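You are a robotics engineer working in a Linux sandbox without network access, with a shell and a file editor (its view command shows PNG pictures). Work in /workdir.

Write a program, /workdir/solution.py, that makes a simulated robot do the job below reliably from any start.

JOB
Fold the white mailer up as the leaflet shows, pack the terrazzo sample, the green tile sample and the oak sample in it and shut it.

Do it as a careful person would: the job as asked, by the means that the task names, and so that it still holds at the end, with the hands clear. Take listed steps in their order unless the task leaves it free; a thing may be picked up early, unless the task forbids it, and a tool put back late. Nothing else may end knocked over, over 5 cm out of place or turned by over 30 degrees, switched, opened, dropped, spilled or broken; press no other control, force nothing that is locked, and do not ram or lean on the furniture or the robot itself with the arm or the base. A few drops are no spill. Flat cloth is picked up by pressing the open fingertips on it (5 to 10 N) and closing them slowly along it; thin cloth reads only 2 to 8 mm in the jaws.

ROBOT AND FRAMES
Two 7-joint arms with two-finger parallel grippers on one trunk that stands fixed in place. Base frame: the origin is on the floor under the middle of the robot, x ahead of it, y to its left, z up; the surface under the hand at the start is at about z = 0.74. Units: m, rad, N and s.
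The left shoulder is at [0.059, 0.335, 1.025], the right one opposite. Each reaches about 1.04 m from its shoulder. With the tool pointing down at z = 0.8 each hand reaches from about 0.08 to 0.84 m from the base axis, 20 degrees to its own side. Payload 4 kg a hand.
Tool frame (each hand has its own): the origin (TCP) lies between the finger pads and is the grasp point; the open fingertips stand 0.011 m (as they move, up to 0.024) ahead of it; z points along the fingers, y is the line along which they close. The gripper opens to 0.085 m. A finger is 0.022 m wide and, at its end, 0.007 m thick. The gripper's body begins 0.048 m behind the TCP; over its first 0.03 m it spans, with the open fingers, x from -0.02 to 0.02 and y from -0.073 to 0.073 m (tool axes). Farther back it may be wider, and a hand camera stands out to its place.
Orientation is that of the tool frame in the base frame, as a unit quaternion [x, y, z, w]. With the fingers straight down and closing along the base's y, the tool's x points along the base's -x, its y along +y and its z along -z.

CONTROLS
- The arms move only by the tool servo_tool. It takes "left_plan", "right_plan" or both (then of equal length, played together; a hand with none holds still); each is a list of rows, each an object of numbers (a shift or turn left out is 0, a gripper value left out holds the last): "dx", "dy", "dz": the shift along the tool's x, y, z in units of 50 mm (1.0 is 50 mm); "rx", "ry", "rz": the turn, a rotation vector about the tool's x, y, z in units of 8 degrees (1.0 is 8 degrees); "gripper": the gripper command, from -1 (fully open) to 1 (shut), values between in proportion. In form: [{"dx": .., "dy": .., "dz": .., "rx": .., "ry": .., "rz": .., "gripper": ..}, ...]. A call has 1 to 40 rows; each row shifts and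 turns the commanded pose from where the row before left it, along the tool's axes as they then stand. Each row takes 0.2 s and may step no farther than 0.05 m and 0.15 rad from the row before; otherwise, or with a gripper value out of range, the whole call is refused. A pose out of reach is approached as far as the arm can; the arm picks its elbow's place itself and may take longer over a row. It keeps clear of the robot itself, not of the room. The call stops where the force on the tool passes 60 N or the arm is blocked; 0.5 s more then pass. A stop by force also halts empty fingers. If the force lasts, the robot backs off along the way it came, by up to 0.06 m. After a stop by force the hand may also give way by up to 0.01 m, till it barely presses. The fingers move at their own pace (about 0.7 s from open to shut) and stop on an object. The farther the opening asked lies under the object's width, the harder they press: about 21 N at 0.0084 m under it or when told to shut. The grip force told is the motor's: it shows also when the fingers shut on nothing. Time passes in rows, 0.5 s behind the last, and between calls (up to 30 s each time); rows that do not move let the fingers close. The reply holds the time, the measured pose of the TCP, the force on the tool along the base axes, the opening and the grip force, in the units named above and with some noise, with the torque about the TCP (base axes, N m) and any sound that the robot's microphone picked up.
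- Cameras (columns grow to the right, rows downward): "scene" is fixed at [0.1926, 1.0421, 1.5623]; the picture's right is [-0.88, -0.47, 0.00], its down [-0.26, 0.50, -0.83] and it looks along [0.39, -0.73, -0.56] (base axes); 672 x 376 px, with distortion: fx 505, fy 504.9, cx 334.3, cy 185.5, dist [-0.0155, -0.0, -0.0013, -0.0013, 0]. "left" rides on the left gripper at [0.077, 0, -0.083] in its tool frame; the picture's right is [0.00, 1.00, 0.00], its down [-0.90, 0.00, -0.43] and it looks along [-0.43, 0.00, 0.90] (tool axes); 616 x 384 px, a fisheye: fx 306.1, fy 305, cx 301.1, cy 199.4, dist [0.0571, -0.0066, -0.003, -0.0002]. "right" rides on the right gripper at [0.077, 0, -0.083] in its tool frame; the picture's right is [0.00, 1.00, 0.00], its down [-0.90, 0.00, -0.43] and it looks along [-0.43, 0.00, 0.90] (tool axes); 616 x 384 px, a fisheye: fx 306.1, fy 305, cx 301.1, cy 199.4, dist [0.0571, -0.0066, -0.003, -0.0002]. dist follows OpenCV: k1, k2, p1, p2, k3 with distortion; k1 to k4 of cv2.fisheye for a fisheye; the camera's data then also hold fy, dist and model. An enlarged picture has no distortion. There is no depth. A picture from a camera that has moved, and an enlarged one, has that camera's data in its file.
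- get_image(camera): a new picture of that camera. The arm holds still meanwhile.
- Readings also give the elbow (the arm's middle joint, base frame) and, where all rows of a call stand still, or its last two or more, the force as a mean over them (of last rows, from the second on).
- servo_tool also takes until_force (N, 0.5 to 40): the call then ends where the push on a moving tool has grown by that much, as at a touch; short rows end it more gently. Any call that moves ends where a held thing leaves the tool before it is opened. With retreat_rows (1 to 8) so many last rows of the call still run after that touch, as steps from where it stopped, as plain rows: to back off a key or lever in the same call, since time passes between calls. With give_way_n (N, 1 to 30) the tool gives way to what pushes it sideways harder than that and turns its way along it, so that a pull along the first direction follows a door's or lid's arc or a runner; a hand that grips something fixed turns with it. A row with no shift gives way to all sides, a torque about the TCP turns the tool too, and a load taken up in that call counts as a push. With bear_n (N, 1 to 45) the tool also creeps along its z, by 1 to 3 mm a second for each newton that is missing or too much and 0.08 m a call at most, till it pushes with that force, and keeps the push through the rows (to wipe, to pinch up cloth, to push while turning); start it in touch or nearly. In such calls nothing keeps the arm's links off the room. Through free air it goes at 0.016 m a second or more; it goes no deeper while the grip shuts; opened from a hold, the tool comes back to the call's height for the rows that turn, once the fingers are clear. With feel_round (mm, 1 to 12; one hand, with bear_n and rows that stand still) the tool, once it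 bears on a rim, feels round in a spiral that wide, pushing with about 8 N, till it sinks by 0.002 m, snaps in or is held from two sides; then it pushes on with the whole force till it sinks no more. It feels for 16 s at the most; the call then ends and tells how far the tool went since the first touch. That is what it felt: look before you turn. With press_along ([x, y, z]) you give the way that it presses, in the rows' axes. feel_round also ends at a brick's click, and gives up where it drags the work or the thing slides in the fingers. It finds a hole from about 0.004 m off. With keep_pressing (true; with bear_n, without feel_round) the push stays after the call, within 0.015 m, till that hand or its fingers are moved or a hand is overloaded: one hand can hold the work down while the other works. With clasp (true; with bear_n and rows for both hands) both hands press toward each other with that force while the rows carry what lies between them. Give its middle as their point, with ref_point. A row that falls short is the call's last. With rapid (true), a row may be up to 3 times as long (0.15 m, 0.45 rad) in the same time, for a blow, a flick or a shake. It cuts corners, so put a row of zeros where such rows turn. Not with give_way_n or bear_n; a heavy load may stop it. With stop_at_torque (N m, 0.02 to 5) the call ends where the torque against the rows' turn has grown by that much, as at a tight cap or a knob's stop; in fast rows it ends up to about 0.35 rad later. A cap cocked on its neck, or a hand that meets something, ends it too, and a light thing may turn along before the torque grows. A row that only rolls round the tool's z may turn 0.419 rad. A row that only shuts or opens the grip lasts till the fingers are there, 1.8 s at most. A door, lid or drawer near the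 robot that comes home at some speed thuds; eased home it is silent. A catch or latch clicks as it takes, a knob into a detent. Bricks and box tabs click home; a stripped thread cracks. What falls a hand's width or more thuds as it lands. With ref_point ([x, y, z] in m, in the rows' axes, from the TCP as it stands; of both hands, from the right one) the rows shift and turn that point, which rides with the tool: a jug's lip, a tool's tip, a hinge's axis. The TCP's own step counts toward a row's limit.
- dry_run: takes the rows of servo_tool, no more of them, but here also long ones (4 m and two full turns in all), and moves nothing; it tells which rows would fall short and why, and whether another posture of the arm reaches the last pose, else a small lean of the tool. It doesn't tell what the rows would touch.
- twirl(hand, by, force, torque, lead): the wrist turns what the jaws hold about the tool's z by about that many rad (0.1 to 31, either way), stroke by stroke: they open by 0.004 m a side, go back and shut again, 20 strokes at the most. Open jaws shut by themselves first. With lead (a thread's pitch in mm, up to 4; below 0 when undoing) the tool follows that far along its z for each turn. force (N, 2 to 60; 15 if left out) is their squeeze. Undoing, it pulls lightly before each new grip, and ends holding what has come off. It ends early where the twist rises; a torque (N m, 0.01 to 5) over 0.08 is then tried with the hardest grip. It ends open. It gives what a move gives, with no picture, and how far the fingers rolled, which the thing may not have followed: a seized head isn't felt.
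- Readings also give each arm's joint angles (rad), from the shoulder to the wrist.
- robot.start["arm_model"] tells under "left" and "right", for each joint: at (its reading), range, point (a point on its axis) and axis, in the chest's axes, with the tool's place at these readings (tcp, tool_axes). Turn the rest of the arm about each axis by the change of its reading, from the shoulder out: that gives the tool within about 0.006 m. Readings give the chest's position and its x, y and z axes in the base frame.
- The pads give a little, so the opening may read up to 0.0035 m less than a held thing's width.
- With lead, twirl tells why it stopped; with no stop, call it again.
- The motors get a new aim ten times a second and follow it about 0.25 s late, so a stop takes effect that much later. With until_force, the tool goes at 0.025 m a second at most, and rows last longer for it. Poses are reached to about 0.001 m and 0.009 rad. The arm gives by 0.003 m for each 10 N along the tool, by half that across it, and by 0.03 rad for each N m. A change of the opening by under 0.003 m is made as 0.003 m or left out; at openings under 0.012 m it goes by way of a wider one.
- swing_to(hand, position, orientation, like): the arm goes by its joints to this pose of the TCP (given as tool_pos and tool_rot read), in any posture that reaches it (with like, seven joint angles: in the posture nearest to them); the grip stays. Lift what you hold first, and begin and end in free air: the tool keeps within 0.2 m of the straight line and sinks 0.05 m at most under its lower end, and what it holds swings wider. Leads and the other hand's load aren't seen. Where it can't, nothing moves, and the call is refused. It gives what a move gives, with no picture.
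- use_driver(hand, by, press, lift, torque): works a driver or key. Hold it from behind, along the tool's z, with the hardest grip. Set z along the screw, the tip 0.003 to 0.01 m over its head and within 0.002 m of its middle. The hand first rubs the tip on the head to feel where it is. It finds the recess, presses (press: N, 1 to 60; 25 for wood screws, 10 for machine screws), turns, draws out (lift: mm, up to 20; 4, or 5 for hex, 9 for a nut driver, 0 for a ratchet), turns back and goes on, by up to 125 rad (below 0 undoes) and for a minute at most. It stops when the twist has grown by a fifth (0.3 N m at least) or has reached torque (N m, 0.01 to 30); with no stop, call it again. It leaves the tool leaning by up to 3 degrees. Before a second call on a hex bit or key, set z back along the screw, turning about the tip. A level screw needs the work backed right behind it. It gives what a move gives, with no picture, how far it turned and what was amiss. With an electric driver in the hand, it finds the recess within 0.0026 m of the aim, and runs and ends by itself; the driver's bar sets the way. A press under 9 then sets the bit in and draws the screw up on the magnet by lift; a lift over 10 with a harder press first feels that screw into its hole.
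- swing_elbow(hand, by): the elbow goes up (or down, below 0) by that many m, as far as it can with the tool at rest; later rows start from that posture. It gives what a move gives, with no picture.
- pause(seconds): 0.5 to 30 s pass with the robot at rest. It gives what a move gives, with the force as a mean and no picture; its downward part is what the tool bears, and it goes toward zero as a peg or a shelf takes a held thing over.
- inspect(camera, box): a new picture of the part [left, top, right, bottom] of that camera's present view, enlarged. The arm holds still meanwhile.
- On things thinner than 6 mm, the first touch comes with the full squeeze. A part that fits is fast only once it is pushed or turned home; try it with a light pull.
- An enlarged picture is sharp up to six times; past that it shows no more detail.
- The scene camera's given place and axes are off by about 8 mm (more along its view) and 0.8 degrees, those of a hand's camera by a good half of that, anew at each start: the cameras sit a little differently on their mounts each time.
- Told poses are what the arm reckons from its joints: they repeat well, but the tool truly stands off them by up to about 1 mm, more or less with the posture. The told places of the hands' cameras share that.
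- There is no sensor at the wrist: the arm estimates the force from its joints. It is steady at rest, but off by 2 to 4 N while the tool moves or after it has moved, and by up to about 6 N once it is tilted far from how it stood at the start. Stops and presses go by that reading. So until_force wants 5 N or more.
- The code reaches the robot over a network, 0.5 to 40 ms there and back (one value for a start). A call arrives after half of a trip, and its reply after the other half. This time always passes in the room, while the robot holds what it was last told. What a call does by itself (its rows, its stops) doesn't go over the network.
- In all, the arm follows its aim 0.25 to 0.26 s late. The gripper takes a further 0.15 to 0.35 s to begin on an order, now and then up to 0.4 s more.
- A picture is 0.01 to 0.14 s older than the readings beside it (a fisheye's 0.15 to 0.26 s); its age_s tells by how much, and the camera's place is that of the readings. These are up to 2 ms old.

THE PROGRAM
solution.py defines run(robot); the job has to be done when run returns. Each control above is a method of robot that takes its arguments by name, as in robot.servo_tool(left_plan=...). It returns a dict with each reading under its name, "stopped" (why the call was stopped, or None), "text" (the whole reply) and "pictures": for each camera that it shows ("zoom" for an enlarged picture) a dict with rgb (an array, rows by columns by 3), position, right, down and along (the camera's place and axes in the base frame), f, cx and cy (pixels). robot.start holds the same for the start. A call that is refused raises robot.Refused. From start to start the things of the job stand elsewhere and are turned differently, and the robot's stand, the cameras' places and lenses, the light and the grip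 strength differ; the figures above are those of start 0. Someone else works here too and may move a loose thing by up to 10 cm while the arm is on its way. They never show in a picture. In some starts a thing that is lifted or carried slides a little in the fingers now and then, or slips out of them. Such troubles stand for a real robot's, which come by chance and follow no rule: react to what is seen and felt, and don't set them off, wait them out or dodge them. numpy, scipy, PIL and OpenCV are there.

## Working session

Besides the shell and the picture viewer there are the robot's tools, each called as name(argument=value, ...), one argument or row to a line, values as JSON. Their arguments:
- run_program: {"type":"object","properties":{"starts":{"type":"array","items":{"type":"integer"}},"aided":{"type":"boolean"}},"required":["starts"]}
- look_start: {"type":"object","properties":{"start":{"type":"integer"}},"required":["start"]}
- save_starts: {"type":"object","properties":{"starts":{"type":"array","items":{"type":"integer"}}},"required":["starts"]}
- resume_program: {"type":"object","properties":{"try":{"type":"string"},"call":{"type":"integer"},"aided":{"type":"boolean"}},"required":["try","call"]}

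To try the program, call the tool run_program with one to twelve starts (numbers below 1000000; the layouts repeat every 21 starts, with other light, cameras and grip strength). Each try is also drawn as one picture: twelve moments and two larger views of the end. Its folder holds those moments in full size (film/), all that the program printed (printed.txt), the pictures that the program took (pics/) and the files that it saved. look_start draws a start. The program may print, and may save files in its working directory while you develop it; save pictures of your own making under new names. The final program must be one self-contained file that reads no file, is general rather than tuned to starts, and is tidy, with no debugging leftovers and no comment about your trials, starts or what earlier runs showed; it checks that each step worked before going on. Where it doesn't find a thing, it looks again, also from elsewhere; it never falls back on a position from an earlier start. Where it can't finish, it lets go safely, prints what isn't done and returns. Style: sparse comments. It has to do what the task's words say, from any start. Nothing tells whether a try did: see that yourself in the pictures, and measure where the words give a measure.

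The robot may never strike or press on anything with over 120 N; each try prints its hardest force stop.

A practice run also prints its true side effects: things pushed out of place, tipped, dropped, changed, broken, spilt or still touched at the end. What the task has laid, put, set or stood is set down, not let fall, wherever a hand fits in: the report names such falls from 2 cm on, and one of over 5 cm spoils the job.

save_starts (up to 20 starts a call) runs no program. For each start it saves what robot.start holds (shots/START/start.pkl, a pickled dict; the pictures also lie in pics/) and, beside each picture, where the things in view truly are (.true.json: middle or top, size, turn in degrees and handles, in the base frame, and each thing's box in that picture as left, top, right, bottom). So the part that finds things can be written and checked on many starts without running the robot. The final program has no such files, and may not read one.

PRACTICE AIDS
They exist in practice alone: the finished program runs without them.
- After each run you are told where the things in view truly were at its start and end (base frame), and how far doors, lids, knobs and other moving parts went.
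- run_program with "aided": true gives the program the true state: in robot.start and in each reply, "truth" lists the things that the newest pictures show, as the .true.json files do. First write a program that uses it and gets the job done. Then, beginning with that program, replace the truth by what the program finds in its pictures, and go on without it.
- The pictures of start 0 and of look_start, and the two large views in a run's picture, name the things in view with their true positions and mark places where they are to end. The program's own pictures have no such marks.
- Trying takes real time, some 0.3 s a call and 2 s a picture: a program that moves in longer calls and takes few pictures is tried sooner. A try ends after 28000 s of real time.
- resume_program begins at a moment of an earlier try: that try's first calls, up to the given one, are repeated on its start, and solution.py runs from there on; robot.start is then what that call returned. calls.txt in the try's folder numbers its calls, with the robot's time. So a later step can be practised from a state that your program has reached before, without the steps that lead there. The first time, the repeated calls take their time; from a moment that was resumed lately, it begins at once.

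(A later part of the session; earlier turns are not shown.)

View /workdir/tmp/tops_076.png

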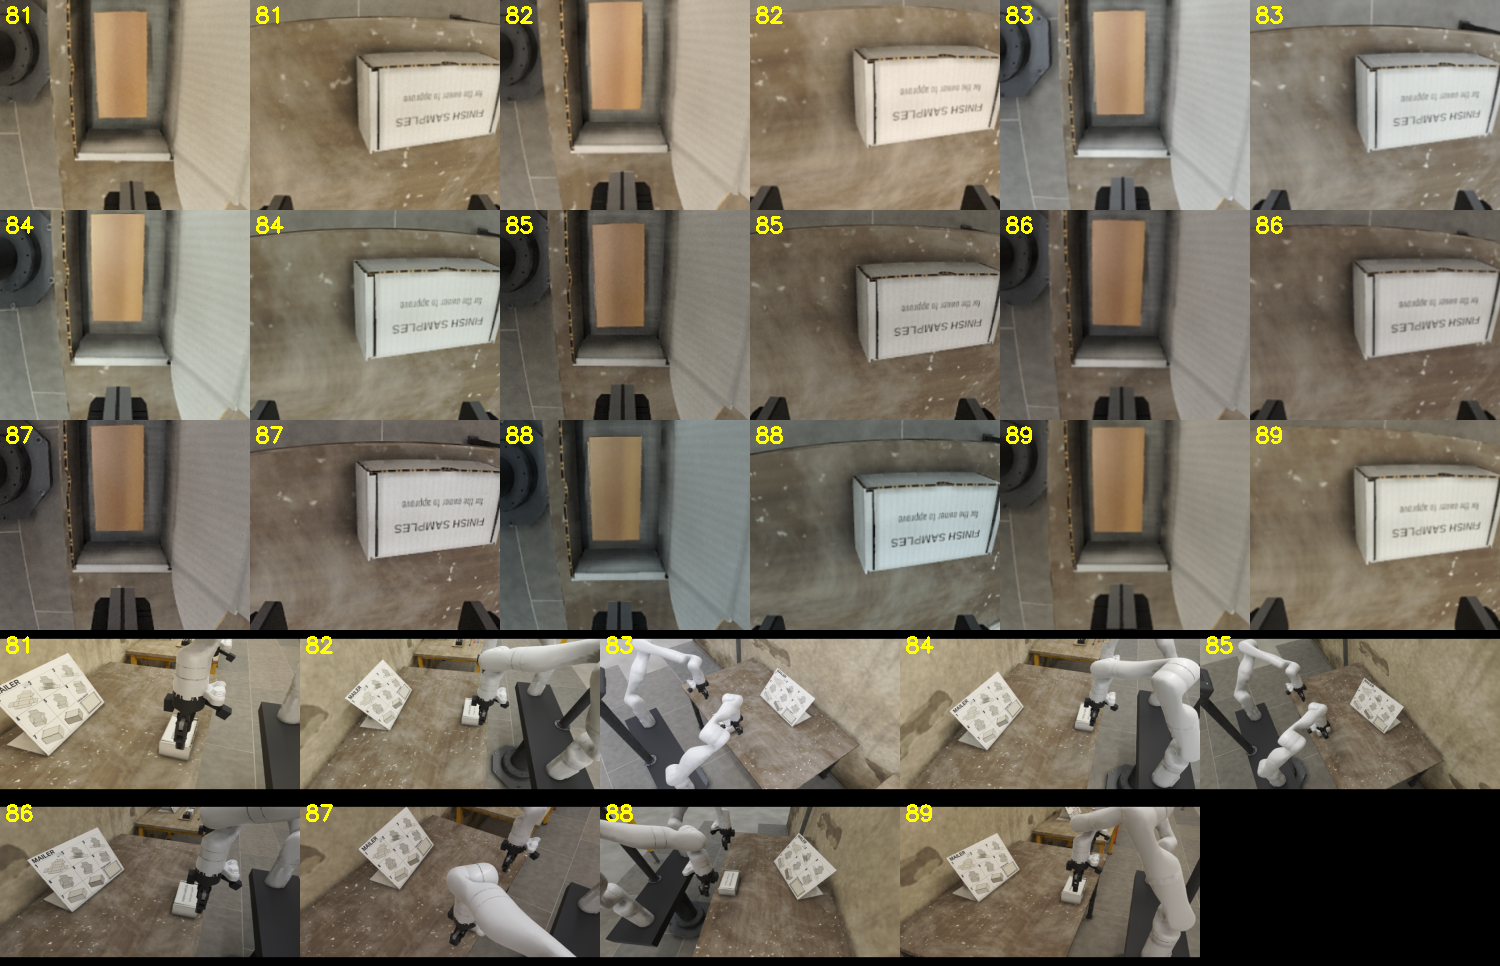

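View /workdir/tmp/a.png

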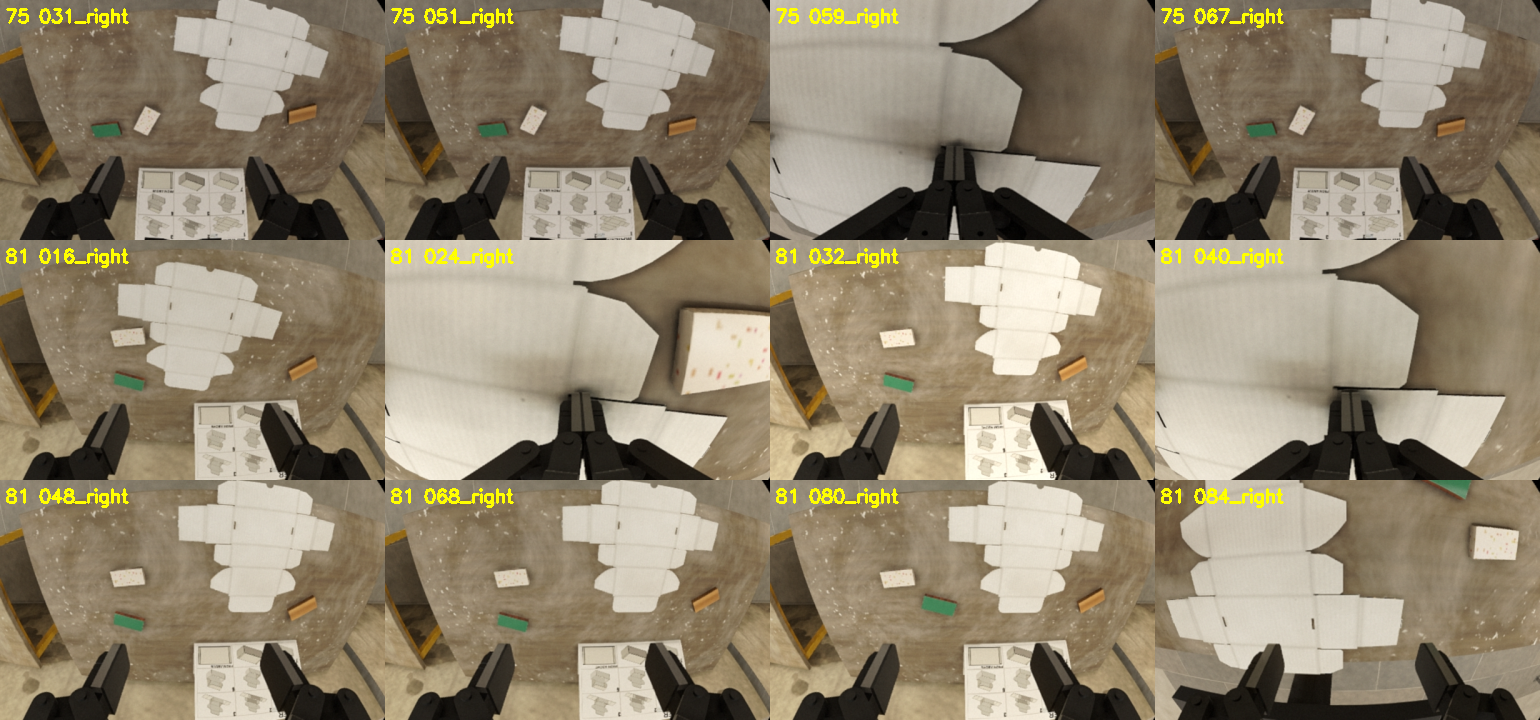

